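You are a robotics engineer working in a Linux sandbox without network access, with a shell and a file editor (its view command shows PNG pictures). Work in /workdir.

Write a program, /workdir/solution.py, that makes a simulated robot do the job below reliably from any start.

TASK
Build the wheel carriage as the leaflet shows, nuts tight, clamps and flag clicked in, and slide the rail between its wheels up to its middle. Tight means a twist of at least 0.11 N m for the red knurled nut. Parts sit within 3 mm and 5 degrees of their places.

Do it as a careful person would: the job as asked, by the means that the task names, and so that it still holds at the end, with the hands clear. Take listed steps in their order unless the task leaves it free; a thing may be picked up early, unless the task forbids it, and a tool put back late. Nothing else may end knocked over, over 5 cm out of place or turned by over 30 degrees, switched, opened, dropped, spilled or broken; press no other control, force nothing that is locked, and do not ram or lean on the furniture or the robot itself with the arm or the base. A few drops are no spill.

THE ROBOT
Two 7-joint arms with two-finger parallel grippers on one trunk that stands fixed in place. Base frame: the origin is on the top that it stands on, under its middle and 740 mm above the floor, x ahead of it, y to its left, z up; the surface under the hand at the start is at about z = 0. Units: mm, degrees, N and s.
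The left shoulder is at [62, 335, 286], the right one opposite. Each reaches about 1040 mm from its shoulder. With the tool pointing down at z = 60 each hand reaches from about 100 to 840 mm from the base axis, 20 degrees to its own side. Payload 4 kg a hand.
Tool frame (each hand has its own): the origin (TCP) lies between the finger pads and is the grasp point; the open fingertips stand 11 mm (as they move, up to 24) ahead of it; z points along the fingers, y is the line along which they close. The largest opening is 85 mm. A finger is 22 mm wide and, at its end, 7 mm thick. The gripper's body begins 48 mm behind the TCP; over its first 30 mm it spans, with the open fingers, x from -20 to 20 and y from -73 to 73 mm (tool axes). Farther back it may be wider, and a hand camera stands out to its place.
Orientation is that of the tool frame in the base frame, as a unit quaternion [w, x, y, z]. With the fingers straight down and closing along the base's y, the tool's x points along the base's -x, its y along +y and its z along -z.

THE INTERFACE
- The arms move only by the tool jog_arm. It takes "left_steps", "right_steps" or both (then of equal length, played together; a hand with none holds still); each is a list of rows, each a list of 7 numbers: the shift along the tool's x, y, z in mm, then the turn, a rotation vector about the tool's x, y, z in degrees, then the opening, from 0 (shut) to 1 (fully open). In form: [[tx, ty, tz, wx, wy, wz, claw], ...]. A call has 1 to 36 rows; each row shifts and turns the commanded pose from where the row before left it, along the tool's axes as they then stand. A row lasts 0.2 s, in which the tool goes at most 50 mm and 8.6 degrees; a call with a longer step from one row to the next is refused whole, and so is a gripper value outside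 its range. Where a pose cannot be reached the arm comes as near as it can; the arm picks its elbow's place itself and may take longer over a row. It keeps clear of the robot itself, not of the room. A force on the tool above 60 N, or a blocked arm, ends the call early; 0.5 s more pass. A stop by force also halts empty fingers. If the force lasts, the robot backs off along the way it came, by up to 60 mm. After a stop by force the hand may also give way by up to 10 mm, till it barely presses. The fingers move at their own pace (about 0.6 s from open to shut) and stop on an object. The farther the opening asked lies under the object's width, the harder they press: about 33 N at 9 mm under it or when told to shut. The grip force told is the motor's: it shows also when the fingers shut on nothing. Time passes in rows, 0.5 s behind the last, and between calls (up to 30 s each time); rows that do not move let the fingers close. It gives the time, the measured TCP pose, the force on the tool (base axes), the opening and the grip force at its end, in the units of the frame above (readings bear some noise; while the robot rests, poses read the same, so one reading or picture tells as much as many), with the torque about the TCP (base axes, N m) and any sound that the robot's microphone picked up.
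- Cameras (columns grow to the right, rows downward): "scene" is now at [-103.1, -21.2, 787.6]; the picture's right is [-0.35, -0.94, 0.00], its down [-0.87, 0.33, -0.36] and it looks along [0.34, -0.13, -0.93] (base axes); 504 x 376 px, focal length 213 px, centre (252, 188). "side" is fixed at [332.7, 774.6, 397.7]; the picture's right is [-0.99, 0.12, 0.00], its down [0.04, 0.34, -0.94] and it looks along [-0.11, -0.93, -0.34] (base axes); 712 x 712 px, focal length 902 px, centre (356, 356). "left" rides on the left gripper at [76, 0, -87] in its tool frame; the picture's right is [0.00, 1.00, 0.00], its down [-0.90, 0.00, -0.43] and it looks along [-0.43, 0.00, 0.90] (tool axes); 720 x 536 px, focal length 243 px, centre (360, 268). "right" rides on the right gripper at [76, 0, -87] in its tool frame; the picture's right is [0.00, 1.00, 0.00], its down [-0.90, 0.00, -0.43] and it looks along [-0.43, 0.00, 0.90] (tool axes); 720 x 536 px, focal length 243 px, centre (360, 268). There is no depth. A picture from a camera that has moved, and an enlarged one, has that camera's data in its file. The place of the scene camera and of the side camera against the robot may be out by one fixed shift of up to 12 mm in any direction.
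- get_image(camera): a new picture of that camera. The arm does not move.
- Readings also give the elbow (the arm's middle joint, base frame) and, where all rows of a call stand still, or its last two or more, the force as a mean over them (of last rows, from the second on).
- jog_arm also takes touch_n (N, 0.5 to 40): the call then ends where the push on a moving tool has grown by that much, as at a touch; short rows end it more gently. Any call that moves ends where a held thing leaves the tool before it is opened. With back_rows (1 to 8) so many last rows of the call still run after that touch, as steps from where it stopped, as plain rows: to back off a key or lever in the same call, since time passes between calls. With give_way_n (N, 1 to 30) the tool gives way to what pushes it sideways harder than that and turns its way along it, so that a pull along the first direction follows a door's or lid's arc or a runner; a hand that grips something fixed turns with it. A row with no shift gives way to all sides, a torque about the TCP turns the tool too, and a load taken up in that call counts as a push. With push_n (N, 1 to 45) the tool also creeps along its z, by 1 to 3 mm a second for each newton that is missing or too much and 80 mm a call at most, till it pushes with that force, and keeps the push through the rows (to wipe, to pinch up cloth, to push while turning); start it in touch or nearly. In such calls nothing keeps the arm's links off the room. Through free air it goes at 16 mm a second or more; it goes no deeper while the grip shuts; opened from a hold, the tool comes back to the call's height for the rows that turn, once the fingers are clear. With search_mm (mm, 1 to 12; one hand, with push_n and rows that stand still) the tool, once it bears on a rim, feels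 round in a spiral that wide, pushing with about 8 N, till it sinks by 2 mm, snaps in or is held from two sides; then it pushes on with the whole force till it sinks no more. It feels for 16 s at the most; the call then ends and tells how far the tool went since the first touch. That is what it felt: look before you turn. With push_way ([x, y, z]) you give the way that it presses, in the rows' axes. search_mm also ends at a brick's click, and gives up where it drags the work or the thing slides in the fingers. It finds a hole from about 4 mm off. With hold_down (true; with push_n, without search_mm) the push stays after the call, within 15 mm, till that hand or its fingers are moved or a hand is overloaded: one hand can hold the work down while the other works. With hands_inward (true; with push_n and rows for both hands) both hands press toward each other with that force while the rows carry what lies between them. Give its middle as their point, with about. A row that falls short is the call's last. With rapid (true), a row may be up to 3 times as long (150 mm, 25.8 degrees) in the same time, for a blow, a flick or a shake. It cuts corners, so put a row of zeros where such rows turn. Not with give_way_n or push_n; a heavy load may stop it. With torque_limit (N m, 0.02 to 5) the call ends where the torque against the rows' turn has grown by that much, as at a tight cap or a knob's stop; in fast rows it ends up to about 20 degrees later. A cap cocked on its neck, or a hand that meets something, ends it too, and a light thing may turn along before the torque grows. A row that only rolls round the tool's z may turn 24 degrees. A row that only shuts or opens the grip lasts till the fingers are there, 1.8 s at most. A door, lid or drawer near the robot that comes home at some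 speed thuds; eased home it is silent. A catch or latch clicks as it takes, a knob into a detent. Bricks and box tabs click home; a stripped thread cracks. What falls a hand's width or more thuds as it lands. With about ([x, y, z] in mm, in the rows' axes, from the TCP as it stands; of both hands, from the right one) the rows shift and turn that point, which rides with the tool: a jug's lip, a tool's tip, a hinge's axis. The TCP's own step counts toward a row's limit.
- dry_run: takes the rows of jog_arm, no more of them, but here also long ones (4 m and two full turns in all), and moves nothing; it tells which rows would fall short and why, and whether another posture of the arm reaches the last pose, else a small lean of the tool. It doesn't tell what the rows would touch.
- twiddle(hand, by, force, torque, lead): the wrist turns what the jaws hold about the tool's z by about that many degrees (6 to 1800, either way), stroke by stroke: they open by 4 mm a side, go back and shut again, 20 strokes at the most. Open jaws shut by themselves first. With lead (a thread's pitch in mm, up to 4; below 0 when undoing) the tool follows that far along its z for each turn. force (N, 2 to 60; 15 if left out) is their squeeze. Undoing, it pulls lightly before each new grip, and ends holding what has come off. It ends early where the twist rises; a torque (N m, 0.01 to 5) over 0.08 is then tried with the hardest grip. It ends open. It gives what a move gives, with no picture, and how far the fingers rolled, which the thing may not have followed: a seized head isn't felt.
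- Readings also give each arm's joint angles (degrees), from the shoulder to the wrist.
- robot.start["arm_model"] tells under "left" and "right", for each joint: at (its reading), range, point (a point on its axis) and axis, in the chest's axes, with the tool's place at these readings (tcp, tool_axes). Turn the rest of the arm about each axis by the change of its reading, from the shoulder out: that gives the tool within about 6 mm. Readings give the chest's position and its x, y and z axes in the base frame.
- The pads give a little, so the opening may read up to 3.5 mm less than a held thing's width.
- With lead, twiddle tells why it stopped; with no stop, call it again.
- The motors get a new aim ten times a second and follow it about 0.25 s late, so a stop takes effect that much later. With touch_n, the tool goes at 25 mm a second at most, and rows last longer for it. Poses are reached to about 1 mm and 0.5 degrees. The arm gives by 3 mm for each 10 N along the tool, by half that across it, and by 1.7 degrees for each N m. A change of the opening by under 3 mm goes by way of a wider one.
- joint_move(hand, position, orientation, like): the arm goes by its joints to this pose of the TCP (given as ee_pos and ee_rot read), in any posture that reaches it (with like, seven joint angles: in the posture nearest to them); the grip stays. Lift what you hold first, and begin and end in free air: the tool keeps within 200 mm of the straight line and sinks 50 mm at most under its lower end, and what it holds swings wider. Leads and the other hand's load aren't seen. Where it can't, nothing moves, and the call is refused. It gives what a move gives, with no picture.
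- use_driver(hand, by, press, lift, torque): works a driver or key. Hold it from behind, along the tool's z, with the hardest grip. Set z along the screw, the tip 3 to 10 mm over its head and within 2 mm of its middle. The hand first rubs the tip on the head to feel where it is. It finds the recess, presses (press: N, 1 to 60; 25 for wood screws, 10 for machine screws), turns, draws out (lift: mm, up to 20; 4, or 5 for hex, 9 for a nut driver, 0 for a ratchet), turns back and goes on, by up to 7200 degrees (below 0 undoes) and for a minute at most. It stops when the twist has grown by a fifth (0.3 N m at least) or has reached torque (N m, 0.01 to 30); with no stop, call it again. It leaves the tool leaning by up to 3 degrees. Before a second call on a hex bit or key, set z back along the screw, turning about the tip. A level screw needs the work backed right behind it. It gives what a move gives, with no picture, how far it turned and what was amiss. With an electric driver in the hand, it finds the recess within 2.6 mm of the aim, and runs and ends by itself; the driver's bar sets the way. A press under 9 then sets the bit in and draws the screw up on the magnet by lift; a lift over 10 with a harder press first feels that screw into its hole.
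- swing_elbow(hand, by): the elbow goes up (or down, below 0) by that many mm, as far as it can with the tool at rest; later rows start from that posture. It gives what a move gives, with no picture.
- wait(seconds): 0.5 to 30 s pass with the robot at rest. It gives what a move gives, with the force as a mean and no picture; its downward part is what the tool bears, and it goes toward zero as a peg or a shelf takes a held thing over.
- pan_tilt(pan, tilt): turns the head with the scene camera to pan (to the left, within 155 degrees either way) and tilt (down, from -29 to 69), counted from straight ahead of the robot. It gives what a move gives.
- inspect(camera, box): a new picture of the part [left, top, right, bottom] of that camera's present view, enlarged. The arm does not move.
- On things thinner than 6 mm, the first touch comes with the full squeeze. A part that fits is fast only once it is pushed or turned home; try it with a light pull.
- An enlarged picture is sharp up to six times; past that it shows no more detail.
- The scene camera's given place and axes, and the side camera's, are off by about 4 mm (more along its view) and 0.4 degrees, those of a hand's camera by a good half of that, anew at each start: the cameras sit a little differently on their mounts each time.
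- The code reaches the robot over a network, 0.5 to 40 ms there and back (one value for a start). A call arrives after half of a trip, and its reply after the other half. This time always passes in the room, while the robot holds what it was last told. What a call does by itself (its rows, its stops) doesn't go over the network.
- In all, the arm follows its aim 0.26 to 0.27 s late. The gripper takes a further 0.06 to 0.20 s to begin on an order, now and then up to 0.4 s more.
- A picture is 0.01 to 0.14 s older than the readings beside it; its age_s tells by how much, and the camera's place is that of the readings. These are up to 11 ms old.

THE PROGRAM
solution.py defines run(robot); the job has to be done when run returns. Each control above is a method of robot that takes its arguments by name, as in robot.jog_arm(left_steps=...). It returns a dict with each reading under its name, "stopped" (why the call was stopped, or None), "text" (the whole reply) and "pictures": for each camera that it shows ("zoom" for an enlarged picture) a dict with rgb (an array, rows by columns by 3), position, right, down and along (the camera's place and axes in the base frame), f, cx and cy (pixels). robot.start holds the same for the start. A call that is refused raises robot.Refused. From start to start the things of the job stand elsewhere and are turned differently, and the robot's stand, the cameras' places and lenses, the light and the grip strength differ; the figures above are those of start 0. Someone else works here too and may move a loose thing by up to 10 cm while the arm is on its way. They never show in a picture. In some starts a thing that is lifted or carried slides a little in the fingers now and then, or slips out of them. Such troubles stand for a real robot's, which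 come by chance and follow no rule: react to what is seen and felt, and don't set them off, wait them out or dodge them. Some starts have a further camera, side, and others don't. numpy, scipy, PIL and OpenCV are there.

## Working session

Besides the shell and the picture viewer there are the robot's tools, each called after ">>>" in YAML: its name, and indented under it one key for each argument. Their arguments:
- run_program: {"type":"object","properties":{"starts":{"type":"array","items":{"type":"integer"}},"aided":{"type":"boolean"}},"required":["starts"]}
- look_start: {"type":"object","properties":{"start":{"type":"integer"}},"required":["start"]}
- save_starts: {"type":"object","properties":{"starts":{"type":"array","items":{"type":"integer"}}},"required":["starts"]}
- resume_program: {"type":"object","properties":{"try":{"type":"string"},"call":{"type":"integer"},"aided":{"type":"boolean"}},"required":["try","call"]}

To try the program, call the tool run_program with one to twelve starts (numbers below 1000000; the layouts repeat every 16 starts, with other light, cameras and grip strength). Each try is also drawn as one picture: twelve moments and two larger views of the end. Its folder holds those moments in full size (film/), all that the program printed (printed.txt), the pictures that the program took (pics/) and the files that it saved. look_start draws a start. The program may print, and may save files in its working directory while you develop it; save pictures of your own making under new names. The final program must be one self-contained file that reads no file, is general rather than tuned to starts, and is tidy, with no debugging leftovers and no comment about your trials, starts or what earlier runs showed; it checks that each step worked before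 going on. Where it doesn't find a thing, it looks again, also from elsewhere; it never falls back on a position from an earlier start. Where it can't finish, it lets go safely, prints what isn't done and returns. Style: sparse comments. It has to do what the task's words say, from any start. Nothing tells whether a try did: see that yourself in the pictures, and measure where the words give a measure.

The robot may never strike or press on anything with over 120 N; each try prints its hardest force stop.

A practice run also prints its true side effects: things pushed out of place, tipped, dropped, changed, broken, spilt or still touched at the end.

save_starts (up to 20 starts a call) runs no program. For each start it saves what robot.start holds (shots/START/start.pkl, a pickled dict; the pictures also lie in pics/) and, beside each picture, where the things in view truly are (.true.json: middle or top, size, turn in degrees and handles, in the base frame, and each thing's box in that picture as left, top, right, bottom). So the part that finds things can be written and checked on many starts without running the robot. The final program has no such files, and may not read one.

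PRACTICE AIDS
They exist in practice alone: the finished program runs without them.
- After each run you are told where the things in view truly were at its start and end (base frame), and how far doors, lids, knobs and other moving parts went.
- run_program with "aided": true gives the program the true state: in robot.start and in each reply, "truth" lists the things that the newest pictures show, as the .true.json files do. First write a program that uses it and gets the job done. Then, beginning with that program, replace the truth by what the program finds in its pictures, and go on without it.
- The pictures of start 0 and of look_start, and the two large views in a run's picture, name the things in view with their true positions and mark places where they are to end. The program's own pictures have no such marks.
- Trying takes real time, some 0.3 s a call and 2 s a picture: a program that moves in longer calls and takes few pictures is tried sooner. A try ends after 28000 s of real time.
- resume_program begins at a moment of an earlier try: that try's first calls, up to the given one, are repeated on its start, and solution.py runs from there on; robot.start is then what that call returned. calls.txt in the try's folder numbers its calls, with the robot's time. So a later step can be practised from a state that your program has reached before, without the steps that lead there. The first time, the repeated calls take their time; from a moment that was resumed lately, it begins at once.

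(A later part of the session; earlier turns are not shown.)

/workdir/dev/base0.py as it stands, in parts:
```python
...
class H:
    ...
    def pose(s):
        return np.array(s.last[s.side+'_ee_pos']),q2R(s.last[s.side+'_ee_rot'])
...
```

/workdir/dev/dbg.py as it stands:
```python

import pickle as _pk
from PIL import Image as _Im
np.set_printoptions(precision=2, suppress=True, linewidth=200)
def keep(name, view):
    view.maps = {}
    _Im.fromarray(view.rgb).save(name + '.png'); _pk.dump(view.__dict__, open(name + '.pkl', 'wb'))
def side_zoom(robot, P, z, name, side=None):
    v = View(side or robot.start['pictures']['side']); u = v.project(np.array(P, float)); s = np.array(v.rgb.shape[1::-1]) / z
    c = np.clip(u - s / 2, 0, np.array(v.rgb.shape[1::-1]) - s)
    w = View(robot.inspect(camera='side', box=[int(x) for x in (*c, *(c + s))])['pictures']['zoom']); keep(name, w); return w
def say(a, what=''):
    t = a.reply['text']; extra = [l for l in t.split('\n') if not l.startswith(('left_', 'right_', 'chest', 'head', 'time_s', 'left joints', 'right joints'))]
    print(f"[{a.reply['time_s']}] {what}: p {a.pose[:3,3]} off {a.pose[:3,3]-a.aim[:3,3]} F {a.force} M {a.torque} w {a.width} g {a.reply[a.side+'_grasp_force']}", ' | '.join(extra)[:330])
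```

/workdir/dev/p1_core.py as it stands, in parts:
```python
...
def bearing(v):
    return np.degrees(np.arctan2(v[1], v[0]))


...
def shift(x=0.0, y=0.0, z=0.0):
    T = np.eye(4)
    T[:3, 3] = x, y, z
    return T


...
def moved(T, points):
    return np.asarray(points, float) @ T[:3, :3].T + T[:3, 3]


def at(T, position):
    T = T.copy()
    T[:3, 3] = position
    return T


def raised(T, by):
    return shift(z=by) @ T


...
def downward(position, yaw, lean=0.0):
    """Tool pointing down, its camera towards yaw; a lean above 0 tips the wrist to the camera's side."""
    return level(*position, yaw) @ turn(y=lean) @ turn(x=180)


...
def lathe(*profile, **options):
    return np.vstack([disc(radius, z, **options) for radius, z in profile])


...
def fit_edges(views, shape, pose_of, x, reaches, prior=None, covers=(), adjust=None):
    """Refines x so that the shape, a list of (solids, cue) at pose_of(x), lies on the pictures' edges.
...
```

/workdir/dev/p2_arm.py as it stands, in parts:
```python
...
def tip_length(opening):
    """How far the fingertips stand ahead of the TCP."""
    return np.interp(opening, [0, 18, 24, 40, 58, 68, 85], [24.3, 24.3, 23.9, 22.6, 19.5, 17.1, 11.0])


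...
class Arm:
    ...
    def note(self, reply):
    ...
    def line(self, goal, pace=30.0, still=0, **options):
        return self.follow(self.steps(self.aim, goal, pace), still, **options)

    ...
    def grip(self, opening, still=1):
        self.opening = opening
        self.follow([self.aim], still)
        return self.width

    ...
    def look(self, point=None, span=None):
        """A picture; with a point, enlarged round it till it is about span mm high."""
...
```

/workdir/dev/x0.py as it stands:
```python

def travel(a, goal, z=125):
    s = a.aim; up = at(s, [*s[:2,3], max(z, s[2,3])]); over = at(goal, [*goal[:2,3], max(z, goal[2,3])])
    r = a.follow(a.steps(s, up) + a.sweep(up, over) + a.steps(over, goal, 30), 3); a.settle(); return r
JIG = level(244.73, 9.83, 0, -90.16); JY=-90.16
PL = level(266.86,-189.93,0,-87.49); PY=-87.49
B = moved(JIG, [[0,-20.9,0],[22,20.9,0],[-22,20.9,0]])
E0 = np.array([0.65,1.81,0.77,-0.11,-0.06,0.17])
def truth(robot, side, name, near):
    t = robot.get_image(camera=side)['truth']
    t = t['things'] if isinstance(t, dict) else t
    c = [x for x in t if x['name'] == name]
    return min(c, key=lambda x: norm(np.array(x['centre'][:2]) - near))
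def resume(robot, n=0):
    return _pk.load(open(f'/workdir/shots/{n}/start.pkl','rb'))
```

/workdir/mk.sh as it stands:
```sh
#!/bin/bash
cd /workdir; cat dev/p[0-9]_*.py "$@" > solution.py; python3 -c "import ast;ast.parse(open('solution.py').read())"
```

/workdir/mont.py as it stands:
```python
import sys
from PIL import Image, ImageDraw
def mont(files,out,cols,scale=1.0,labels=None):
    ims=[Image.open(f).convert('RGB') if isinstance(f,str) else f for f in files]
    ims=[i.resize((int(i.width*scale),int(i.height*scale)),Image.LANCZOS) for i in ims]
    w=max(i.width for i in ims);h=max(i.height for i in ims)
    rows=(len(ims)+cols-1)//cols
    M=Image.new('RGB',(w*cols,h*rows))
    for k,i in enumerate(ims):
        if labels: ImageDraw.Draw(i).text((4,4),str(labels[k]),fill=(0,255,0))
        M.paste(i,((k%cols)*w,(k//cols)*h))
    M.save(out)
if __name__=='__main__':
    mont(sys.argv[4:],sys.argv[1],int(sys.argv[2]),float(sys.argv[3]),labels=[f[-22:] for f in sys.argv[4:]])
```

>>> resume_program:
  try: "012_start0"
  call: 113

```text
start 0: the program crashed; ended at 690 s after 19 calls; force stops 0; side effects: none; picture: runs/013_start0/film.png
truly, at the start (base frame, mm): round spacer middle [105.0, -145.0, 5.0], turned -13.0 degrees; guide wheel middle [204.0, 130.0, 5.0], turned 12.0 degrees; round spacer middle [368.0, -171.0, 5.0], turned -142.0 degrees; round spacer middle [150.0, 101.0, 5.0], turned -128.0 degrees; guide wheel middle [302.0, 150.0, 5.0], turned -77.0 degrees; round spacer middle [221.0, -101.0, 5.0], turned 37.0 degrees; guide wheel middle [197.0, 193.0, 5.0], turned -104.0 degrees; round spacer middle [298.0, 272.0, 5.0], turned -90.0 degrees; hex spacer middle [136.0, 154.0, 5.0], turned -16.0 degrees;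 top plate middle [267.0, -190.0, 18.0], turned -87.0 degrees; slotted rail middle [391.0, 28.0, 10.0], turned -95.0 degrees; red knurled nut middle [153.0, -44.0, 6.0], turned -106.0 degrees; red knurled nut middle [133.0, -90.0, 6.0], turned 38.0 degrees; red knurled nut middle [160.0, -203.0, 6.0], turned -102.0 degrees; belt clamp middle [254.0, -256.0, 16.0], turned -87.0 degrees; belt clamp middle [256.0, -291.0, 16.0], turned -87.0 degrees
truly, at the end (base frame, mm): round spacer middle [265.0, 32.0, 41.0], turned -146.0 degrees; guide wheel middle [224.0, 9.0, 31.0], turned -62.0 degrees; round spacer middle [265.0, 32.0, 21.0], turned -124.0 degrees; guide wheel middle [266.0, -12.0, 31.0], turned -5.0 degrees; round spacer middle [266.0, -12.0, 21.0], turned 117.0 degrees; guide wheel middle [265.0, 32.0, 31.0], turned -133.0 degrees; hex spacer middle [224.0, 9.0, 21.0], turned -91.0 degrees; top plate middle [245.0, 9.0, 49.0], turned -89.0 degrees; slotted rail middle [391.0, 28.0, 10.0], turned -95.0 degrees; red knurled nut middle [224.0, 10.0, 59.0], turned 46.0 degrees; red knurled nut middle [266.0, -12.0, 59.0], turned 22.0 degrees; red knurled nut middle [160.0, -203.0, 6.0], turned -102.0 degrees; belt clamp middle [254.0, -256.0, 16.0], turned -87.0 degrees; belt clamp middle [256.0, -291.0, 16.0], turned -87.0 degrees; sensor flag middle [291.0, -271.0, 21.0], turned -87.0 degrees; carriage plate middle [245.0, 10.0, 37.0], turned -89.0 degrees
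08.1] shut: p [132.4 -90.3  27.1] off [-0.12  0.04 -0.2 ] F [-0.3 -0.2 -0.7] M [ 0.   -0.03 -0.02] w 17.6 g 33.0 
[511.0] over: p [265.4 -11.7  94.5] off [-0.37  0.02  0.32] F [0.4 0.1 0.5] M [ 0.01  0.01 -0.02] w 17.6 g 33.1 
[514.6] entered: p [265.9 -11.8  84.3] off [ 0.06 -0.07  0.  ] F [ 0.6  0.4 -0.1] M [-0.03 -0.03 -0.01] w 17.6 g 32.5 stopped in row 14 (right hand): the force on the tool changed by as much as was asked; the commanded pose now lies on the row's line, as far along as the tool got
nut bottom 57.199999999999996
[517.0] lower: p [265.9 -11.8  84.3] off [ 0.06 -0.07  0.2 ] F [ 1.2  0.8 -0.8] M [0.   0.02 0.07] w 23.8 g 0.1 
[579.8] tw: p [265.6 -12.2  83.4] off [0. 0. 0.] F [0.3 0.6 0. ] M [0.01 0.03 0.  ] w 27.8 g 0.1 fingers rolled: 930.0 | strokes: 6
[  91.5   35.6   48.9  119.2  -40.2   42.4 -169.4] 183.1112003326416
[651.1] tw: p [265.3 -12.4  81.7] off [0. 0. 0.] F [ 0.4 -0.1 -0.5] M [-0.03 -0.02 -0.02] w 27.8 g 0.0 fingers rolled: 900.0 | strokes: 6
[  91.3   35.9   48.2  118.6  -38.9   42.6 -171.1] 214.06589818000793
[689.4] tw: p [265.7 -11.8  81.1] off [0. 0. 0.] F [ 0.4 -0.5  0.2] M [ 0.02 -0.02 -0.01] w 27.8 g 0.2 fingers rolled: 321.0 | strokes: 4 | stopped: the twist at the wrist rose to the torque asked for
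[  74.3   30.3   22.8  117.7  -18.2   35.4 -102.2] 113.34451127052307
{'stopped': 'the twist at the wrist rose to the torque asked for', 'time_s': 689.4, 'head pan, tilt': [-20.4, 68.8], 'fingers rolled': 321.0, 'strokes': 4, 'pictures': {}}
Traceback (most recent call last):
  File "solution.py", line 438, in run
    a.jump(raised(G,110))
    ~~~~~~^^^^^^^^^^^^^^^
  File "solution.py", line 368, in jump
    self.note(self.robot.joint_move(hand=self.side, position=T[:3, 3].tolist(), orientation=[w, x, y, z],
              ~~~~~~~~~~~~~~~~~~~~~^^^^^^^^^^^^^^^^^^^^^^^^^^^^^^^^^^^^^^^^^^^^^^^^^^^^^^^^^^^^^^^^^^^^^^
Refused: it found no way there; nothing moved
```

```bash
cd /workdir; ls runs; python3 mont.py v/a.png 3 0.7 runs/013_start0/{0_over,0_drop,side0,1_hover,after,side}.png
```

```text
002_start1
003_start0
004_start0
005_start0
006_start0
007_start0
008_start0
009_start0
010_start0
011_start0
012_start0
013_start0Traceback (most recent call last):
  File "/workdir/mont.py", line 14, in <module>
    mont(sys.argv[4:],sys.argv[1],int(sys.argv[2]),float(sys.argv[3]),labels=[f[-22:] for f in sys.argv[4:]])
    ~~~~^^^^^^^^^^^^^^^^^^^^^^^^^^^^^^^^^^^^^^^^^^^^^^^^^^^^^^^^^^^^^^^^^^^^^^^^^^^^^^^^^^^^^^^^^^^^^^^^^^^^^
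  File "/workdir/mont.py", line 4, in mont
    ims=[Image.open(f).convert('RGB') if isinstance(f,str) else f for f in files]
         ~~~~~~~~~~^^^
    fp = builtins.open(filename, "rb")
FileNotFoundError: [Errno 2] No such file or directory: 'runs/013_start0/1_hover.png'
```

View /workdir/v/a.png

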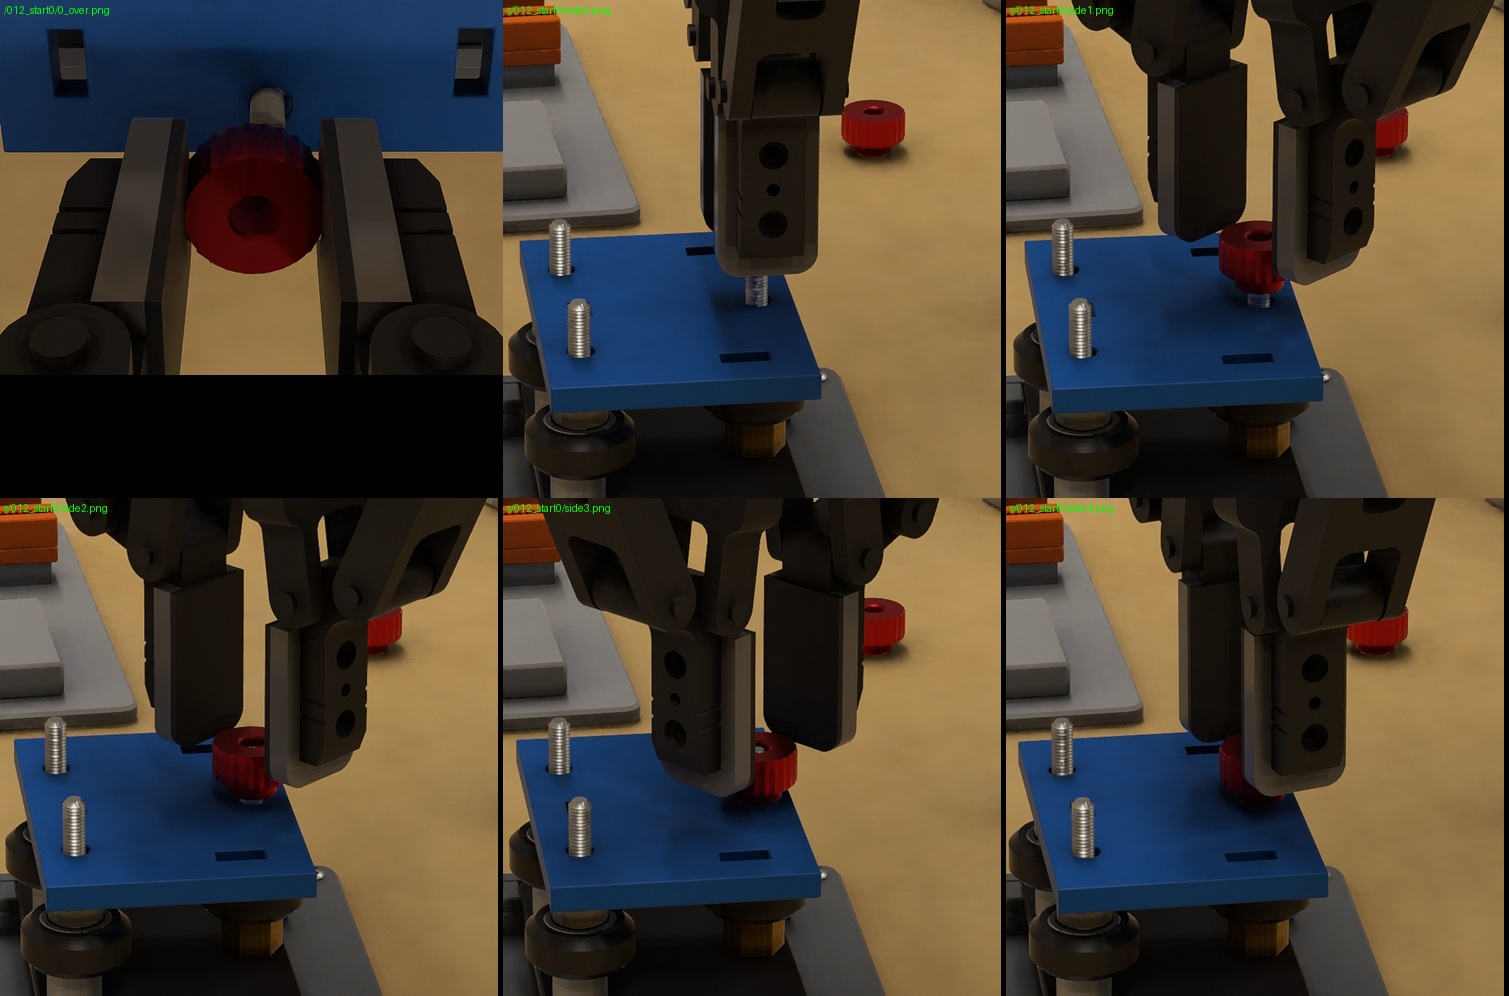

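```bash
cd /workdir
cat > solution.py <<'EOF'
def run(robot):
    import time
    t = time.time()
    robot.wait(seconds=20)
    print(round(t % 10000, 1), round(time.time() % 10000, 1))
EOF
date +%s | awk '{print $1%10000}'
```

```text
8492
```

>>> run_program:
  starts: [1,2,3,4,5,6]

```text
start 1: the program ran to its end; ended at 21 s after 1 calls; force stops 0; side effects: none; picture: runs/014_start1/film.png
truly, at the start (base frame, mm): round spacer middle [394.0, 139.0, 5.0], turned -9.0 degrees; guide wheel middle [269.0, 217.0, 5.0], turned -66.0 degrees; round spacer middle [236.0, 154.0, 5.0], turned -169.0 degrees; round spacer middle [342.0, 236.0, 5.0], turned 103.0 degrees; guide wheel middle [449.0, 207.0, 5.0], turned -67.0 degrees; round spacer middle [159.0, 256.0, 5.0], turned 151.0 degrees; guide wheel middle [202.0, 322.0, 5.0], turned -57.0 degrees; round spacer middle [117.0, 138.0, 5.0], turned 29.0 degrees; hex spacer middle [394.0, 33.0, 5.0], turned -174.0 degrees; top plate middle [422.0, -93.0, 18.0], turned -124.0 degrees; slotted rail middle [462.0, 75.0, 10.0], turned -89.0 degrees; red knurled nut middle [253.0, -51.0, 6.0], turned -58.0 degrees; red knurled nut middle [192.0, -3.0, 6.0], turned -105.0 degrees; red knurled nut middle [247.0, -98.0, 6.0], turned -124.0 degrees; belt clamp middle [372.0, -138.0, 16.0], turned -124.0 degrees; belt clamp middle [337.0, -163.0, 15.0], turned 50.0 degrees
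truly, at the end (base frame, mm): round spacer middle [394.0, 139.0, 5.0], turned -9.0 degrees; guide wheel middle [269.0, 217.0, 5.0], turned -66.0 degrees; round spacer middle [236.0, 154.0, 5.0], turned -169.0 degrees; round spacer middle [342.0, 236.0, 5.0], turned 103.0 degrees; guide wheel middle [449.0, 207.0, 5.0], turned -67.0 degrees; round spacer middle [159.0, 256.0, 5.0], turned 151.0 degrees; guide wheel middle [202.0, 322.0, 5.0], turned -57.0 degrees; round spacer middle [117.0, 138.0, 5.0], turned 29.0 degrees; hex spacer middle [394.0, 33.0, 5.0], turned -174.0 degrees; top plate middle [422.0, -93.0, 18.0], turned -124.0 degrees; slotted rail middle [462.0, 75.0, 10.0], turned -89.0 degrees; red knurled nut middle [253.0, -51.0, 6.0], turned -58.0 degrees; red knurled nut middle [192.0, -3.0, 6.0], turned -105.0 degrees; red knurled nut middle [247.0, -98.0, 6.0], turned -124.0 degrees; belt clamp middle [372.0, -138.0, 16.0], turned -124.0 degrees; belt clamp middle [337.0, -163.0, 15.0], turned 50.0 degrees
8555.5 8563.9

start 2: the program ran to its end; ended at 21 s after 1 calls; force stops 0; side effects: none; picture: runs/014_start2/film.png
truly, at the start (base frame, mm): round spacer middle [151.0, -115.0, 5.0], turned -127.0 degrees; guide wheel middle [257.0, 136.0, 5.0], turned -111.0 degrees; round spacer middle [74.0, 36.0, 5.0], turned 93.0 degrees; round spacer middle [315.0, 117.0, 5.0], turned 57.0 degrees; guide wheel middle [334.0, 184.0, 5.0], turned -125.0 degrees; round spacer middle [294.0, -74.0, 5.0], turned 21.0 degrees; guide wheel middle [419.0, 243.0, 5.0], turned -83.0 degrees; round spacer middle [256.0, 232.0, 5.0], turned -72.0 degrees; hex spacer middle [450.0, 323.0, 5.0], turned 176.0 degrees; top plate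 middle [324.0, -176.0, 18.0], turned -102.0 degrees; slotted rail middle [400.0, 47.0, 10.0], turned -81.0 degrees; red knurled nut middle [58.0, -56.0, 6.0], turned -159.0 degrees; red knurled nut middle [201.0, -112.0, 6.0], turned -115.0 degrees; red knurled nut middle [104.0, -189.0, 6.0], turned -53.0 degrees; belt clamp middle [295.0, -237.0, 16.0], turned -102.0 degrees; belt clamp middle [288.0, -271.0, 16.0], turned -102.0 degrees
truly, at the end (base frame, mm): round spacer middle [151.0, -115.0, 5.0], turned -127.0 degrees; guide wheel middle [257.0, 136.0, 5.0], turned -111.0 degrees; round spacer middle [74.0, 36.0, 5.0], turned 93.0 degrees; round spacer middle [315.0, 117.0, 5.0], turned 57.0 degrees; guide wheel middle [334.0, 184.0, 5.0], turned -125.0 degrees; round spacer middle [294.0, -74.0, 5.0], turned 21.0 degrees; guide wheel middle [419.0, 243.0, 5.0], turned -83.0 degrees; round spacer middle [256.0, 232.0, 5.0], turned -72.0 degrees; hex spacer middle [450.0, 323.0, 5.0], turned 176.0 degrees; top plate middle [324.0, -176.0, 18.0], turned -102.0 degrees; slotted rail middle [400.0, 47.0, 10.0], turned -81.0 degrees; red knurled nut middle [58.0, -56.0, 6.0], turned -159.0 degrees; red knurled nut middle [201.0, -112.0, 6.0], turned -115.0 degrees; red knurled nut middle [104.0, -189.0, 6.0], turned -53.0 degrees; belt clamp middle [295.0, -237.0, 16.0], turned -102.0 degrees; belt clamp middle [288.0, -271.0, 16.0], turned -102.0 degrees
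8535.7 8544.5

start 3: the program ran to its end; ended at 21 s after 1 calls; force stops 0; side effects: none; picture: runs/014_start3/film.png
truly, at the start (base frame, mm): round spacer middle [245.0, -48.0, 5.0], turned -144.0 degrees; guide wheel middle [267.0, -95.0, 5.0], turned 79.0 degrees; round spacer middle [247.0, -321.0, 5.0], turned -107.0 degrees; round spacer middle [270.0, -166.0, 5.0], turned -71.0 degrees; guide wheel middle [171.0, -202.0, 5.0], turned -27.0 degrees; round spacer middle [315.0, -403.0, 5.0], turned -143.0 degrees; guide wheel middle [129.0, -88.0, 5.0], turned -78.0 degrees; round spacer middle [371.0, -30.0, 5.0], turned 7.0 degrees; hex spacer middle [282.0, 64.0, 5.0], turned -64.0 degrees; top plate middle [453.0, -293.0, 18.0], turned -57.0 degrees; slotted rail middle [418.0, -134.0, 10.0], turned -49.0 degrees; red knurled nut middle [413.0, -371.0, 6.0], turned -53.0 degrees; red knurled nut middle [347.0, -422.0, 6.0], turned -78.0 degrees; red knurled nut middle [312.0, -473.0, 6.0], turned -22.0 degrees; belt clamp middle [475.0, -356.0, 16.0], turned -57.0 degrees; belt clamp middle [494.0, -386.0, 16.0], turned -57.0 degrees
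truly, at the end (base frame, mm): round spacer middle [245.0, -48.0, 5.0], turned -144.0 degrees; guide wheel middle [267.0, -95.0, 5.0], turned 79.0 degrees; round spacer middle [247.0, -321.0, 5.0], turned -107.0 degrees; round spacer middle [270.0, -166.0, 5.0], turned -71.0 degrees; guide wheel middle [171.0, -202.0, 5.0], turned -27.0 degrees; round spacer middle [315.0, -403.0, 5.0], turned -143.0 degrees; guide wheel middle [129.0, -88.0, 5.0], turned -78.0 degrees; round spacer middle [371.0, -30.0, 5.0], turned 7.0 degrees; hex spacer middle [282.0, 64.0, 5.0], turned -64.0 degrees; top plate middle [453.0, -293.0, 18.0], turned -57.0 degrees; slotted rail middle [418.0, -134.0, 10.0], turned -49.0 degrees; red knurled nut middle [413.0, -371.0, 6.0], turned -53.0 degrees; red knurled nut middle [347.0, -422.0, 6.0], turned -78.0 degrees; red knurled nut middle [312.0, -473.0, 6.0], turned -22.0 degrees; belt clamp middle [475.0, -356.0, 16.0], turned -57.0 degrees; belt clamp middle [494.0, -386.0, 16.0], turned -57.0 degrees
8555.2 8564.2

start 4: the program ran to its end; ended at 21 s after 1 calls; force stops 0; side effects: none; picture: runs/014_start4/film.png
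truly, at the start (base frame, mm): round spacer middle [267.0, -327.0, 5.0], turned 108.0 degrees; guide wheel middle [402.0, -134.0, 5.0], turned -60.0 degrees; round spacer middle [170.0, -61.0, 5.0], turned -84.0 degrees; round spacer middle [271.0, -199.0, 5.0], turned 150.0 degrees; guide wheel middle [328.0, -137.0, 5.0], turned -24.0 degrees; round spacer middle [377.0, 37.0, 5.0], turned -128.0 degrees; guide wheel middle [241.0, -57.0, 5.0], turned -48.0 degrees; round spacer middle [309.0, -207.0, 5.0], turned -101.0 degrees; hex spacer middle [512.0, -210.0, 5.0], turned -136.0 degrees; top plate middle [591.0, -333.0, 18.0], turned -33.0 degrees; slotted rail middle [476.0, -112.0, 10.0], turned -43.0 degrees; red knurled nut middle [380.0, -448.0, 6.0], turned -177.0 degrees; red knurled nut middle [418.0, -466.0, 6.0], turned -22.0 degrees; red knurled nut middle [551.0, -437.0, 6.0], turned -56.0 degrees; belt clamp middle [637.0, -382.0, 16.0], turned -33.0 degrees; belt clamp middle [666.0, -402.0, 16.0], turned -33.0 degrees
truly, at the end (base frame, mm): round spacer middle [267.0, -327.0, 5.0], turned 108.0 degrees; guide wheel middle [402.0, -134.0, 5.0], turned -60.0 degrees; round spacer middle [170.0, -61.0, 5.0], turned -84.0 degrees; round spacer middle [271.0, -199.0, 5.0], turned 150.0 degrees; guide wheel middle [328.0, -137.0, 5.0], turned -24.0 degrees; round spacer middle [377.0, 37.0, 5.0], turned -128.0 degrees; guide wheel middle [241.0, -57.0, 5.0], turned -48.0 degrees; round spacer middle [309.0, -207.0, 5.0], turned -101.0 degrees; hex spacer middle [512.0, -210.0, 5.0], turned -136.0 degrees; top plate middle [591.0, -333.0, 18.0], turned -33.0 degrees; slotted rail middle [476.0, -112.0, 10.0], turned -43.0 degrees; red knurled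 nut middle [380.0, -448.0, 6.0], turned -177.0 degrees; red knurled nut middle [418.0, -466.0, 6.0], turned -22.0 degrees; red knurled nut middle [551.0, -437.0, 6.0], turned -56.0 degrees; belt clamp middle [637.0, -382.0, 16.0], turned -33.0 degrees; belt clamp middle [666.0, -402.0, 16.0], turned -33.0 degrees
8536.8 8544.7

start 5: the program ran to its end; ended at 21 s after 1 calls; force stops 0; side effects: none; picture: runs/014_start5/film.png
truly, at the start (base frame, mm): round spacer middle [249.0, -119.0, 5.0], turned 30.0 degrees; guide wheel middle [191.0, 176.0, 5.0], turned -64.0 degrees; round spacer middle [233.0, -158.0, 5.0], turned 78.0 degrees; round spacer middle [115.0, -74.0, 5.0], turned 162.0 degrees; guide wheel middle [256.0, 113.0, 5.0], turned -74.0 degrees; round spacer middle [88.0, 63.0, 5.0], turned -20.0 degrees; guide wheel middle [293.0, 179.0, 5.0], turned -37.0 degrees; round spacer middle [312.0, 90.0, 5.0], turned 87.0 degrees; hex spacer middle [125.0, 24.0, 5.0], turned -48.0 degrees; top plate middle [337.0, -178.0, 18.0], turned -99.0 degrees; slotted rail middle [359.0, 62.0, 10.0], turned -81.0 degrees; red knurled nut middle [68.0, -33.0, 6.0], turned -106.0 degrees; red knurled nut middle [103.0, -129.0, 6.0], turned -90.0 degrees; red knurled nut middle [172.0, -89.0, 6.0], turned -80.0 degrees; belt clamp middle [311.0, -239.0, 16.0], turned -99.0 degrees; belt clamp middle [306.0, -274.0, 16.0], turned -99.0 degrees
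truly, at the end (base frame, mm): round spacer middle [249.0, -119.0, 5.0], turned 30.0 degrees; guide wheel middle [191.0, 176.0, 5.0], turned -64.0 degrees; round spacer middle [233.0, -158.0, 5.0], turned 78.0 degrees; round spacer middle [115.0, -74.0, 5.0], turned 162.0 degrees; guide wheel middle [256.0, 113.0, 5.0], turned -74.0 degrees; round spacer middle [88.0, 63.0, 5.0], turned -20.0 degrees; guide wheel middle [293.0, 179.0, 5.0], turned -37.0 degrees; round spacer middle [312.0, 90.0, 5.0], turned 87.0 degrees; hex spacer middle [125.0, 24.0, 5.0], turned -48.0 degrees; top plate middle [337.0, -178.0, 18.0], turned -99.0 degrees; slotted rail middle [359.0, 62.0, 10.0], turned -81.0 degrees; red knurled nut middle [68.0, -33.0, 6.0], turned -106.0 degrees; red knurled nut middle [103.0, -129.0, 6.0], turned -90.0 degrees; red knurled nut middle [172.0, -89.0, 6.0], turned -80.0 degrees; belt clamp middle [311.0, -239.0, 16.0], turned -99.0 degrees; belt clamp middle [306.0, -274.0, 16.0], turned -99.0 degrees
8537.0 8545.7

start 6: the program ran to its end; ended at 21 s after 1 calls; force stops 0; side effects: none; picture: runs/014_start6/film.png
truly, at the start (base frame, mm): round spacer middle [265.0, -49.0, 5.0], turned 110.0 degrees; guide wheel middle [319.0, -151.0, 5.0], turned -171.0 degrees; round spacer middle [519.0, -218.0, 5.0], turned 11.0 degrees; round spacer middle [107.0, -94.0, 5.0], turned -51.0 degrees; guide wheel middle [254.0, -137.0, 5.0], turned 147.0 degrees; round spacer middle [90.0, -172.0, 5.0], turned -26.0 degrees; guide wheel middle [231.0, -91.0, 5.0], turned -45.0 degrees; round spacer middle [432.0, -254.0, 5.0], turned 153.0 degrees; hex spacer middle [252.0, -234.0, 5.0], turned -166.0 degrees; top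 plate middle [496.0, -410.0, 18.0], turned -29.0 degrees; slotted rail middle [415.0, -145.0, 10.0], turned -50.0 degrees; red knurled nut middle [228.0, -445.0, 6.0], turned 39.0 degrees; red knurled nut middle [374.0, -393.0, 6.0], turned -75.0 degrees; red knurled nut middle [312.0, -438.0, 6.0], turned -83.0 degrees; belt clamp middle [545.0, -456.0, 16.0], turned -29.0 degrees; belt clamp middle [576.0, -473.0, 16.0], turned -29.0 degrees
truly, at the end (base frame, mm): round spacer middle [265.0, -49.0, 5.0], turned 110.0 degrees; guide wheel middle [319.0, -151.0, 5.0], turned -171.0 degrees; round spacer middle [519.0, -218.0, 5.0], turned 11.0 degrees; round spacer middle [107.0, -94.0, 5.0], turned -51.0 degrees; guide wheel middle [254.0, -137.0, 5.0], turned 147.0 degrees; round spacer middle [90.0, -172.0, 5.0], turned -26.0 degrees; guide wheel middle [231.0, -91.0, 5.0], turned -45.0 degrees; round spacer middle [432.0, -254.0, 5.0], turned 153.0 degrees; hex spacer middle [252.0, -234.0, 5.0], turned -166.0 degrees; top plate middle [496.0, -410.0, 18.0], turned -29.0 degrees; slotted rail middle [415.0, -145.0, 10.0], turned -50.0 degrees; red knurled nut middle [228.0, -445.0, 6.0], turned 39.0 degrees; red knurled nut middle [374.0, -393.0, 6.0], turned -75.0 degrees; red knurled nut middle [312.0, -438.0, 6.0], turned -83.0 degrees; belt clamp middle [545.0, -456.0, 16.0], turned -29.0 degrees; belt clamp middle [576.0, -473.0, 16.0], turned -29.0 degrees
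8536.5 8545.4
```

```bash
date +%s | awk '{print $1%10000}'; cd /workdir; cat runs/01[4-9]*/printed.txt
```

```text
8572
8555.5 8563.9
8535.7 8544.5
8555.2 8564.2
8536.8 8544.7
8537.0 8545.7
8536.5 8545.4
```

```bash
cd /workdir
cat > dev/x3.py <<'EOF'
def run(robot):
    import time
    st = resume(robot); side = st['pictures']['side']
    L, R = Arm(robot,'left'), Arm(robot,'right'); a = R; a.camera_error = E0; a.opening = 28
    t=time.time()
    for n,(p,b) in enumerate([([153,-44],0)]):
        yaw = bearing(np.array([*p,0])-a.shoulder)
        G = downward([*p, tip_length(18)+3], yaw); a.opening = 30
        travel(a, raised(G,70))
        v = a.look([*p,6],50); keep(f'{n}_hover', v)
        x,s = fit_edges([v],[([lathe((9,4),(9,12))],'red')],lambda x: shift(x[0],x[1]),p,[3,1,.5]); print(x,s)
        G = downward([*x, tip_length(18)+3], yaw)
        a.line(raised(G,18)); a.line(G, 4, 2, touch_n=5); a.grip(0); say(a,'shut')
        h = a.pose[2,3]
        yawb = bearing(B[b]-a.shoulder)+120
        over = downward([*B[b,:2], 64+h+3], yawb)
        travel(a, over); say(a,'over'); keep(f'{n}_over', a.look(moved(a.pose,[0,0,22]),40)); print(a.joints)
        a.line(raised(over,-14), 1, touch_n=4); say(a,'entered'); print('nut bottom', a.pose[2,3]-h)
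        a.grip(24)
        a.line(at(a.aim,[*a.aim[:2,3], 56.5+h]), 2); say(a,'lower')
        roll = lambda d, o: [0,0,0,0,0,d,o/85]
        for k in range(12):
            rows = [roll(0,14)] + [roll(24,14)]*10 + [roll(0,14)]
            a.note(robot.jog_arm(right_steps=rows, torque_limit=0.14)); say(a,f'stroke {k}'); print(a.joints)
            if a.reply['stopped']: break
            rows = [roll(0,24)] + [roll(-24,24)]*10 + [[0,0,0.53,0,0,0,24/85]]
            a.note(robot.jog_arm(right_steps=rows)); say(a,'back'); print(a.joints, round(time.time()-t))
        for k in range(6):
            a.note(robot.jog_arm(right_steps=[roll(0,14)]+[roll(4,14)]+[roll(0,14)]*2)); say(a,'4deg')
        side_zoom(robot,[*B[b,:2],64],6,f'side{n}',side)
EOF
./mk.sh dev/dbg.py dev/x0.py dev/x3.py
```

```text
(no output)
```

>>> resume_program:
  try: "011_start0"
  call: 97

```text
start 0: the program ran to its end; ended at 342 s after 41 calls; force stops 0; side effects: vc cover is still touched; picture: runs/015_start0/film.png
truly, at the start (base frame, mm): round spacer middle [105.0, -145.0, 5.0], turned -13.0 degrees; guide wheel middle [204.0, 130.0, 5.0], turned 12.0 degrees; round spacer middle [368.0, -171.0, 5.0], turned -142.0 degrees; round spacer middle [150.0, 101.0, 5.0], turned -128.0 degrees; guide wheel middle [302.0, 150.0, 5.0], turned -77.0 degrees; round spacer middle [221.0, -101.0, 5.0], turned 37.0 degrees; guide wheel middle [197.0, 193.0, 5.0], turned -104.0 degrees; round spacer middle [298.0, 272.0, 5.0], turned -90.0 degrees; hex spacer middle [136.0, 154.0, 5.0], turned -16.0 degrees; top plate middle [267.0, -190.0, 18.0], turned -87.0 degrees; slotted rail middle [391.0, 28.0, 10.0], turned -95.0 degrees; red knurled nut middle [153.0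, -44.0, 6.0], turned -106.0 degrees; red knurled nut middle [133.0, -90.0, 6.0], turned 38.0 degrees; red knurled nut middle [160.0, -203.0, 6.0], turned -102.0 degrees; belt clamp middle [254.0, -256.0, 16.0], turned -87.0 degrees; belt clamp middle [256.0, -291.0, 16.0], turned -87.0 degrees
truly, at the end (base frame, mm): round spacer middle [273.0, -15.0, 36.0], turned -175.0 degrees; guide wheel middle [225.0, -15.0, 45.0], turned 166.0 degrees; round spacer middle [265.0, -10.0, 18.0], turned -148.0 degrees; round spacer middle [229.0, -17.0, 54.0], turned 32.0 degrees; guide wheel middle [249.0, -51.0, 27.0], turned -31.0 degrees; round spacer middle [245.0, -50.0, 18.0], turned 88.0 degrees; guide wheel middle [269.0, -12.0, 27.0], turned -157.0 degrees; hex spacer middle [222.0, -13.0, 36.0], turned 164.0 degrees; top plate middle [249.0, -28.0, 52.0], turned -118.0 degrees; slotted rail middle [391.0, 28.0, 10.0], turned -95.0 degrees; red knurled nut middle [236.0, -20.0, 70.0], turned -2.0 degrees; red knurled nut middle [133.0, -90.0, 6.0], turned 38.0 degrees; red knurled nut middle [160.0, -203.0, 6.0], turned -102.0 degrees; belt clamp middle [254.0, -256.0, 16.0], turned -87.0 degrees; belt clamp middle [256.0, -291.0, 16.0], turned -87.0 degrees; sensor flag middle [291.0, -271.0, 21.0], turned -87.0 degrees
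07.8  45.7  67.8 118.8 -54.   55.3 -65.7]
[289.8] back: p [224.5  11.1  81.4] off [ 0.5   0.96 -3.2 ] F [-0.9 -0.5  0.1] M [ 0.01 -0.01 -0.01] w 24.2 g 0.0 
[ 21.2  52.6 -70.  115.8  60.2  59.4  62.3] 218
[293.8] stroke 7: p [223.9  12.2  81.4] off [-0.1   2.06 -3.2 ] F [-0.6  0.5  0.9] M [-0.05  0.05 -0.02] w 17.6 g 9.7 
[107.   44.6  65.8 118.5 -52.6  54.  -67.2]
[297.8] back: p [224.3  11.7  81.1] off [ 0.3   1.56 -3.5 ] F [0.6 0.2 0.8] M [-0.02 -0.02 -0.03] w 24.0 g 0.0 
[ 22.6  49.7 -66.  115.8  57.2  55.8  65.2] 247
[301.9] stroke 8: p [224.2  11.3  81.6] off [ 0.2   1.16 -3.  ] F [-2.2  0.   1. ] M [-0.01  0.09  0.02] w 18.0 g 9.1 
[107.6  45.4  67.4 118.6 -53.6  55.1 -66.1]
[305.9] back: p [224.2  11.5  80.3] off [ 0.2   1.36 -4.3 ] F [ 0.6 -0.5  0.1] M [0.   0.01 0.01] w 24.1 g 0.0 
[ 23.1  48.9 -64.7 116.   56.6  54.6  65.9] 273
[312.5] stroke 9: p [223.5  11.5  80.6] off [-0.5   1.36 -4.  ] F [0.4 1.7 0. ] M [-0.02 -0.02  0.  ] w 17.4 g 9.6 
[107.1  44.5  65.6 118.9 -52.9  53.3 -66.9]
[316.5] back: p [223.5  11.9  81.6] off [-0.5   1.76 -3.  ] F [-1.6  1.   3.6] M [-0.06  0.01 -0.07] w 24.0 g 0.0 
[ 23.6  47.9 -63.4 115.6  54.9  53.8  67.4] 331
[321.2] stroke 10: p [223.8  11.3  79.5] off [-0.2   1.16 -5.1 ] F [-1.2  0.6  0.7] M [ 0.04 -0.01  0.  ] w 14.1 g 0.0 
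[106.4  43.7  64.1 119.  -52.   52.1 -68. ]
[325.2] back: p [222.5  12.1  80. ] off [-1.5   1.96 -4.6 ] F [-1.1  1.2  1.9] M [ 0.01 -0.01 -0.03] w 23.7 g 0.1 
[ 22.4  50.9 -67.5 116.   58.8  57.   63.2] 379
[329.6] stroke 11: p [223.6  10.8  79.1] off [-0.4   0.66 -5.5 ] F [ 0.8  0.8 -0.1] M [0.01 0.   0.02] w 13.7 g 0.1 
[107.   44.7  65.7 119.2 -53.3  53.3 -66.4]
[333.6] back: p [223.4  11.6  79.3] off [-0.6   1.46 -5.3 ] F [ 0.   0.4 -0.1] M [ 0.   -0.01  0.02] w 23.6 g 0.1 
[ 22.6  50.2 -66.4 116.   58.   56.   64.4] 423
[335.2] 4deg: p [223.9  11.1  78.8] off [-0.1   0.96 -5.8 ] F [-1.2  0.2  0.2] M [ 0.01  0.   -0.02] w 13.6 g 0.1 
[336.5] 4deg: p [223.8  11.2  78.6] off [-0.2   1.06 -6.  ] F [-1.3  0.   0.3] M [0.04 0.02 0.01] w 13.6 g 0.0 
[337.9] 4deg: p [223.7  11.2  78.4] off [-0.3   1.06 -6.2 ] F [ 0.6  0.1 -0.5] M [-0.01  0.03  0.01] w 13.6 g 0.1 
[339.2] 4deg: p [223.6  11.3  78.3] off [-0.4   1.16 -6.3 ] F [0.7 0.5 0.5] M [0. 0. 0.] w 13.6 g 0.1 
[340.6] 4deg: p [223.5  11.4  79.1] off [-0.5   1.26 -5.5 ] F [-0.2  0.4  0.2] M [ 0.    0.01 -0.02] w 13.6 g 0.1 
[341.9] 4deg: p [224.   11.   78.4] off [-0.    0.86 -6.2 ] F [-0.2  0.2  0.2] M [-0.01 -0.01 -0.02] w 13.6 g 0.1
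```

```bash
cd /workdir; cut -c1-250 runs/015_start0/printed.txt
```

```text
[152.82 -44.64] 0.3103448275862069
[223.0] shut: p [152.3 -44.5  28.1] off [-0.52  0.14  0.8 ] F [0.1 0.5 0.3] M [0.02 0.   0.  ] w 18.0 g 32.1 
[227.9] over: p [224.6  11.   94.5] off [ 0.51  0.74 -0.4 ] F [-0.3  0.2 -0.6] M [-0.02  0.01  0.02] w 18.0 g 32.8 
[ 39.9  32.3 -33.7 115.7  27.7  39.9  92.9]
[230.3] entered: p [224.4  11.1  90.4] off [ 0.4   0.96 -0.03] F [ 0.7 -0.7  0.9] M [-0.01 -0.03 -0.02] w 18.0 g 32.8 stopped in row 8 (right hand): the force on the tool changed by as much as was asked; the commanded pose now lies on the row's line,
nut bottom 62.300000000000004
[232.6] lower: p [224.2  10.5  84.5] off [ 0.2   0.36 -0.1 ] F [-1.1 -0.3  0.2] M [-0.02  0.01  0.04] w 23.7 g 0.1 
[236.9] stroke 0: p [224.   11.4  85.1] off [-0.    1.26  0.5 ] F [ 0.  -1.6  1.1] M [-0.01  0.05 -0.02] w 17.8 g 10.8 
[106.5  42.9  64.4 118.7 -51.   52.5 -68.8]
[241.1] back: p [223.3  11.5  84.3] off [-0.7   1.36 -0.3 ] F [ 0.4  0.1 -0.1] M [0.03 0.02 0.01] w 24.4 g 0.1 
[ 21.7  50.8 -68.3 115.7  58.1  57.7  63.9] 47
[245.1] stroke 1: p [224.1  11.3  84. ] off [ 0.1   1.16 -0.6 ] F [ 1.4 -1.9  0.9] M [-0.05 -0.03  0.03] w 17.8 g 10.0 
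[108.8  46.6  69.7 118.6 -54.4  56.8 -65.3]
[249.2] back: p [223.   11.3  83.9] off [-1.    1.16 -0.7 ] F [-0.1 -0.8  0.7] M [ 0.02 -0.07 -0.01] w 24.2 g 0.0 
[ 21.5  51.  -68.7 115.9  58.6  57.8  63.7] 75
[253.2] stroke 2: p [223.7  11.3  83.4] off [-0.3   1.16 -1.2 ] F [ 0.8  0.  -0.1] M [-0.02 -0.01 -0.01] w 18.2 g 10.5 
[108.8  46.4  69.5 118.8 -54.7  56.4 -65. ]
[257.4] back: p [224.1  10.8  83.3] off [ 0.1   0.66 -1.3 ] F [ 0.   0.5 -0.4] M [-0.01  0.04  0.01] w 24.5 g 0.1 
[ 23.5  47.6 -63.5 115.7  54.7  53.9  67.3] 102
[261.4] stroke 3: p [224.1  11.3  82.9] off [ 0.1   1.16 -1.7 ] F [-1.   0.  -0.4] M [ 0.    0.03 -0.04] w 17.6 g 9.9 
[108.7  46.5  69.5 118.9 -54.9  56.3 -64.6]
[265.4] back: p [224.5  11.4  83.4] off [ 0.5   1.26 -1.2 ] F [ 0.4 -0.2  1.1] M [ 0.01  0.   -0.02] w 24.2 g 0.1 
[ 21.3  51.6 -69.1 115.6  58.9  58.4  63.6] 128
[269.4] stroke 4: p [224.1  11.4  82.4] off [ 0.1   1.26 -2.2 ] F [ 0.7 -1.7  0.2] M [-0.01 -0.03 -0.02] w 18.1 g 9.2 
[107.5  44.7  66.7 119.  -53.2  54.  -66.8]
[273.4] back: p [224.   11.5  82.6] off [-0.    1.36 -2.  ] F [-0.3  0.8  0.3] M [-0.01  0.01  0.01] w 23.9 g 0.0 
[ 22.6  49.2 -65.8 115.8  56.8  55.5  65.7] 156
[277.4] stroke 5: p [224.   11.1  81.9] off [-0.    0.96 -2.7 ] F [ 0.8 -0.5  0.1] M [-0.01  0.    0.01] w 17.9 g 10.3 
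[107.3  44.6  66.2 118.8 -52.8  53.9 -67. ]
[281.6] back: p [224.   11.7  82.4] off [-0.    1.56 -2.2 ] F [-0.7 -0.3 -0.1] M [-0.02  0.01  0.02] w 24.0 g 0.0 
[ 22.7  49.4 -66.  115.7  57.   55.9  65.1] 186
[285.6] stroke 6: p [224.   10.9  81.8] off [-0.    0.76 -2.8 ] F [ 0.1 -1.4  0.8] M [-0.01  0.04 -0.03] w 18.1 g 10.7 
[107.8  45.7  67.8 118.8 -54.   55.3 -65.7]
[289.8] back: p [224.5  11.1  81.4] off [ 0.5   0.96 -3.2 ] F [-0.9 -0.5  0.1] M [ 0.01 -0.01 -0.01] w 24.2 g 0.0 
[ 21.2  52.6 -70.  115.8  60.2  59.4  62.3] 218
[293.8] stroke 7: p [223.9  12.2  81.4] off [-0.1   2.06 -3.2 ] F [-0.6  0.5  0.9] M [-0.05  0.05 -0.02] w 17.6 g 9.7 
[107.   44.6  65.8 118.5 -52.6  54.  -67.2]
[297.8] back: p [224.3  11.7  81.1] off [ 0.3   1.56 -3.5 ] F [0.6 0.2 0.8] M [-0.02 -0.02 -0.03] w 24.0 g 0.0 
[ 22.6  49.7 -66.  115.8  57.2  55.8  65.2] 247
[301.9] stroke 8: p [224.2  11.3  81.6] off [ 0.2   1.16 -3.  ] F [-2.2  0.   1. ] M [-0.01  0.09  0.02] w 18.0 g 9.1 
[107.6  45.4  67.4 118.6 -53.6  55.1 -66.1]
[305.9] back: p [224.2  11.5  80.3] off [ 0.2   1.36 -4.3 ] F [ 0.6 -0.5  0.1] M [0.   0.01 0.01] w 24.1 g 0.0 
[ 23.1  48.9 -64.7 116.   56.6  54.6  65.9] 273
[312.5] stroke 9: p [223.5  11.5  80.6] off [-0.5   1.36 -4.  ] F [0.4 1.7 0. ] M [-0.02 -0.02  0.  ] w 17.4 g 9.6 
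[107.1  44.5  65.6 118.9 -52.9  53.3 -66.9]
[316.5] back: p [223.5  11.9  81.6] off [-0.5   1.76 -3.  ] F [-1.6  1.   3.6] M [-0.06  0.01 -0.07] w 24.0 g 0.0 
[ 23.6  47.9 -63.4 115.6  54.9  53.8  67.4] 331
[321.2] stroke 10: p [223.8  11.3  79.5] off [-0.2   1.16 -5.1 ] F [-1.2  0.6  0.7] M [ 0.04 -0.01  0.  ] w 14.1 g 0.0 
[106.4  43.7  64.1 119.  -52.   52.1 -68. ]
[325.2] back: p [222.5  12.1  80. ] off [-1.5   1.96 -4.6 ] F [-1.1  1.2  1.9] M [ 0.01 -0.01 -0.03] w 23.7 g 0.1 
[ 22.4  50.9 -67.5 116.   58.8  57.   63.2] 379
[329.6] stroke 11: p [223.6  10.8  79.1] off [-0.4   0.66 -5.5 ] F [ 0.8  0.8 -0.1] M [0.01 0.   0.02] w 13.7 g 0.1 
[107.   44.7  65.7 119.2 -53.3  53.3 -66.4]
[333.6] back: p [223.4  11.6  79.3] off [-0.6   1.46 -5.3 ] F [ 0.   0.4 -0.1] M [ 0.   -0.01  0.02] w 23.6 g 0.1 
[ 22.6  50.2 -66.4 116.   58.   56.   64.4] 423
[335.2] 4deg: p [223.9  11.1  78.8] off [-0.1   0.96 -5.8 ] F [-1.2  0.2  0.2] M [ 0.01  0.   -0.02] w 13.6 g 0.1 
[336.5] 4deg: p [223.8  11.2  78.6] off [-0.2   1.06 -6.  ] F [-1.3  0.   0.3] M [0.04 0.02 0.01] w 13.6 g 0.0 
[337.9] 4deg: p [223.7  11.2  78.4] off [-0.3   1.06 -6.2 ] F [ 0.6  0.1 -0.5] M [-0.01  0.03  0.01] w 13.6 g 0.1 
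[339.2] 4deg: p [223.6  11.3  78.3] off [-0.4   1.16 -6.3 ] F [0.7 0.5 0.5] M [0. 0. 0.] w 13.6 g 0.1 
[340.6] 4deg: p [223.5  11.4  79.1] off [-0.5   1.26 -5.5 ] F [-0.2  0.4  0.2] M [ 0.    0.01 -0.02] w 13.6 g 0.1 
[341.9] 4deg: p [224.   11.   78.4] off [-0.    0.86 -6.2 ] F [-0.2  0.2  0.2] M [-0.01 -0.01 -0.02] w 13.6 g 0.1 
```

```bash
cd /workdir; ls runs/015_start0/film; python3 mont.py v/a.png 2 0.9 runs/015_start0/0_over.png runs/015_start0/side0.png
```

```text
00_215s.png
01_228s.png
02_228s.png
03_241s.png
04_257s.png
05_273s.png
06_273s.png
07_290s.png
08_306s.png
09_325s.png
10_325s.png
11_342s.png
```

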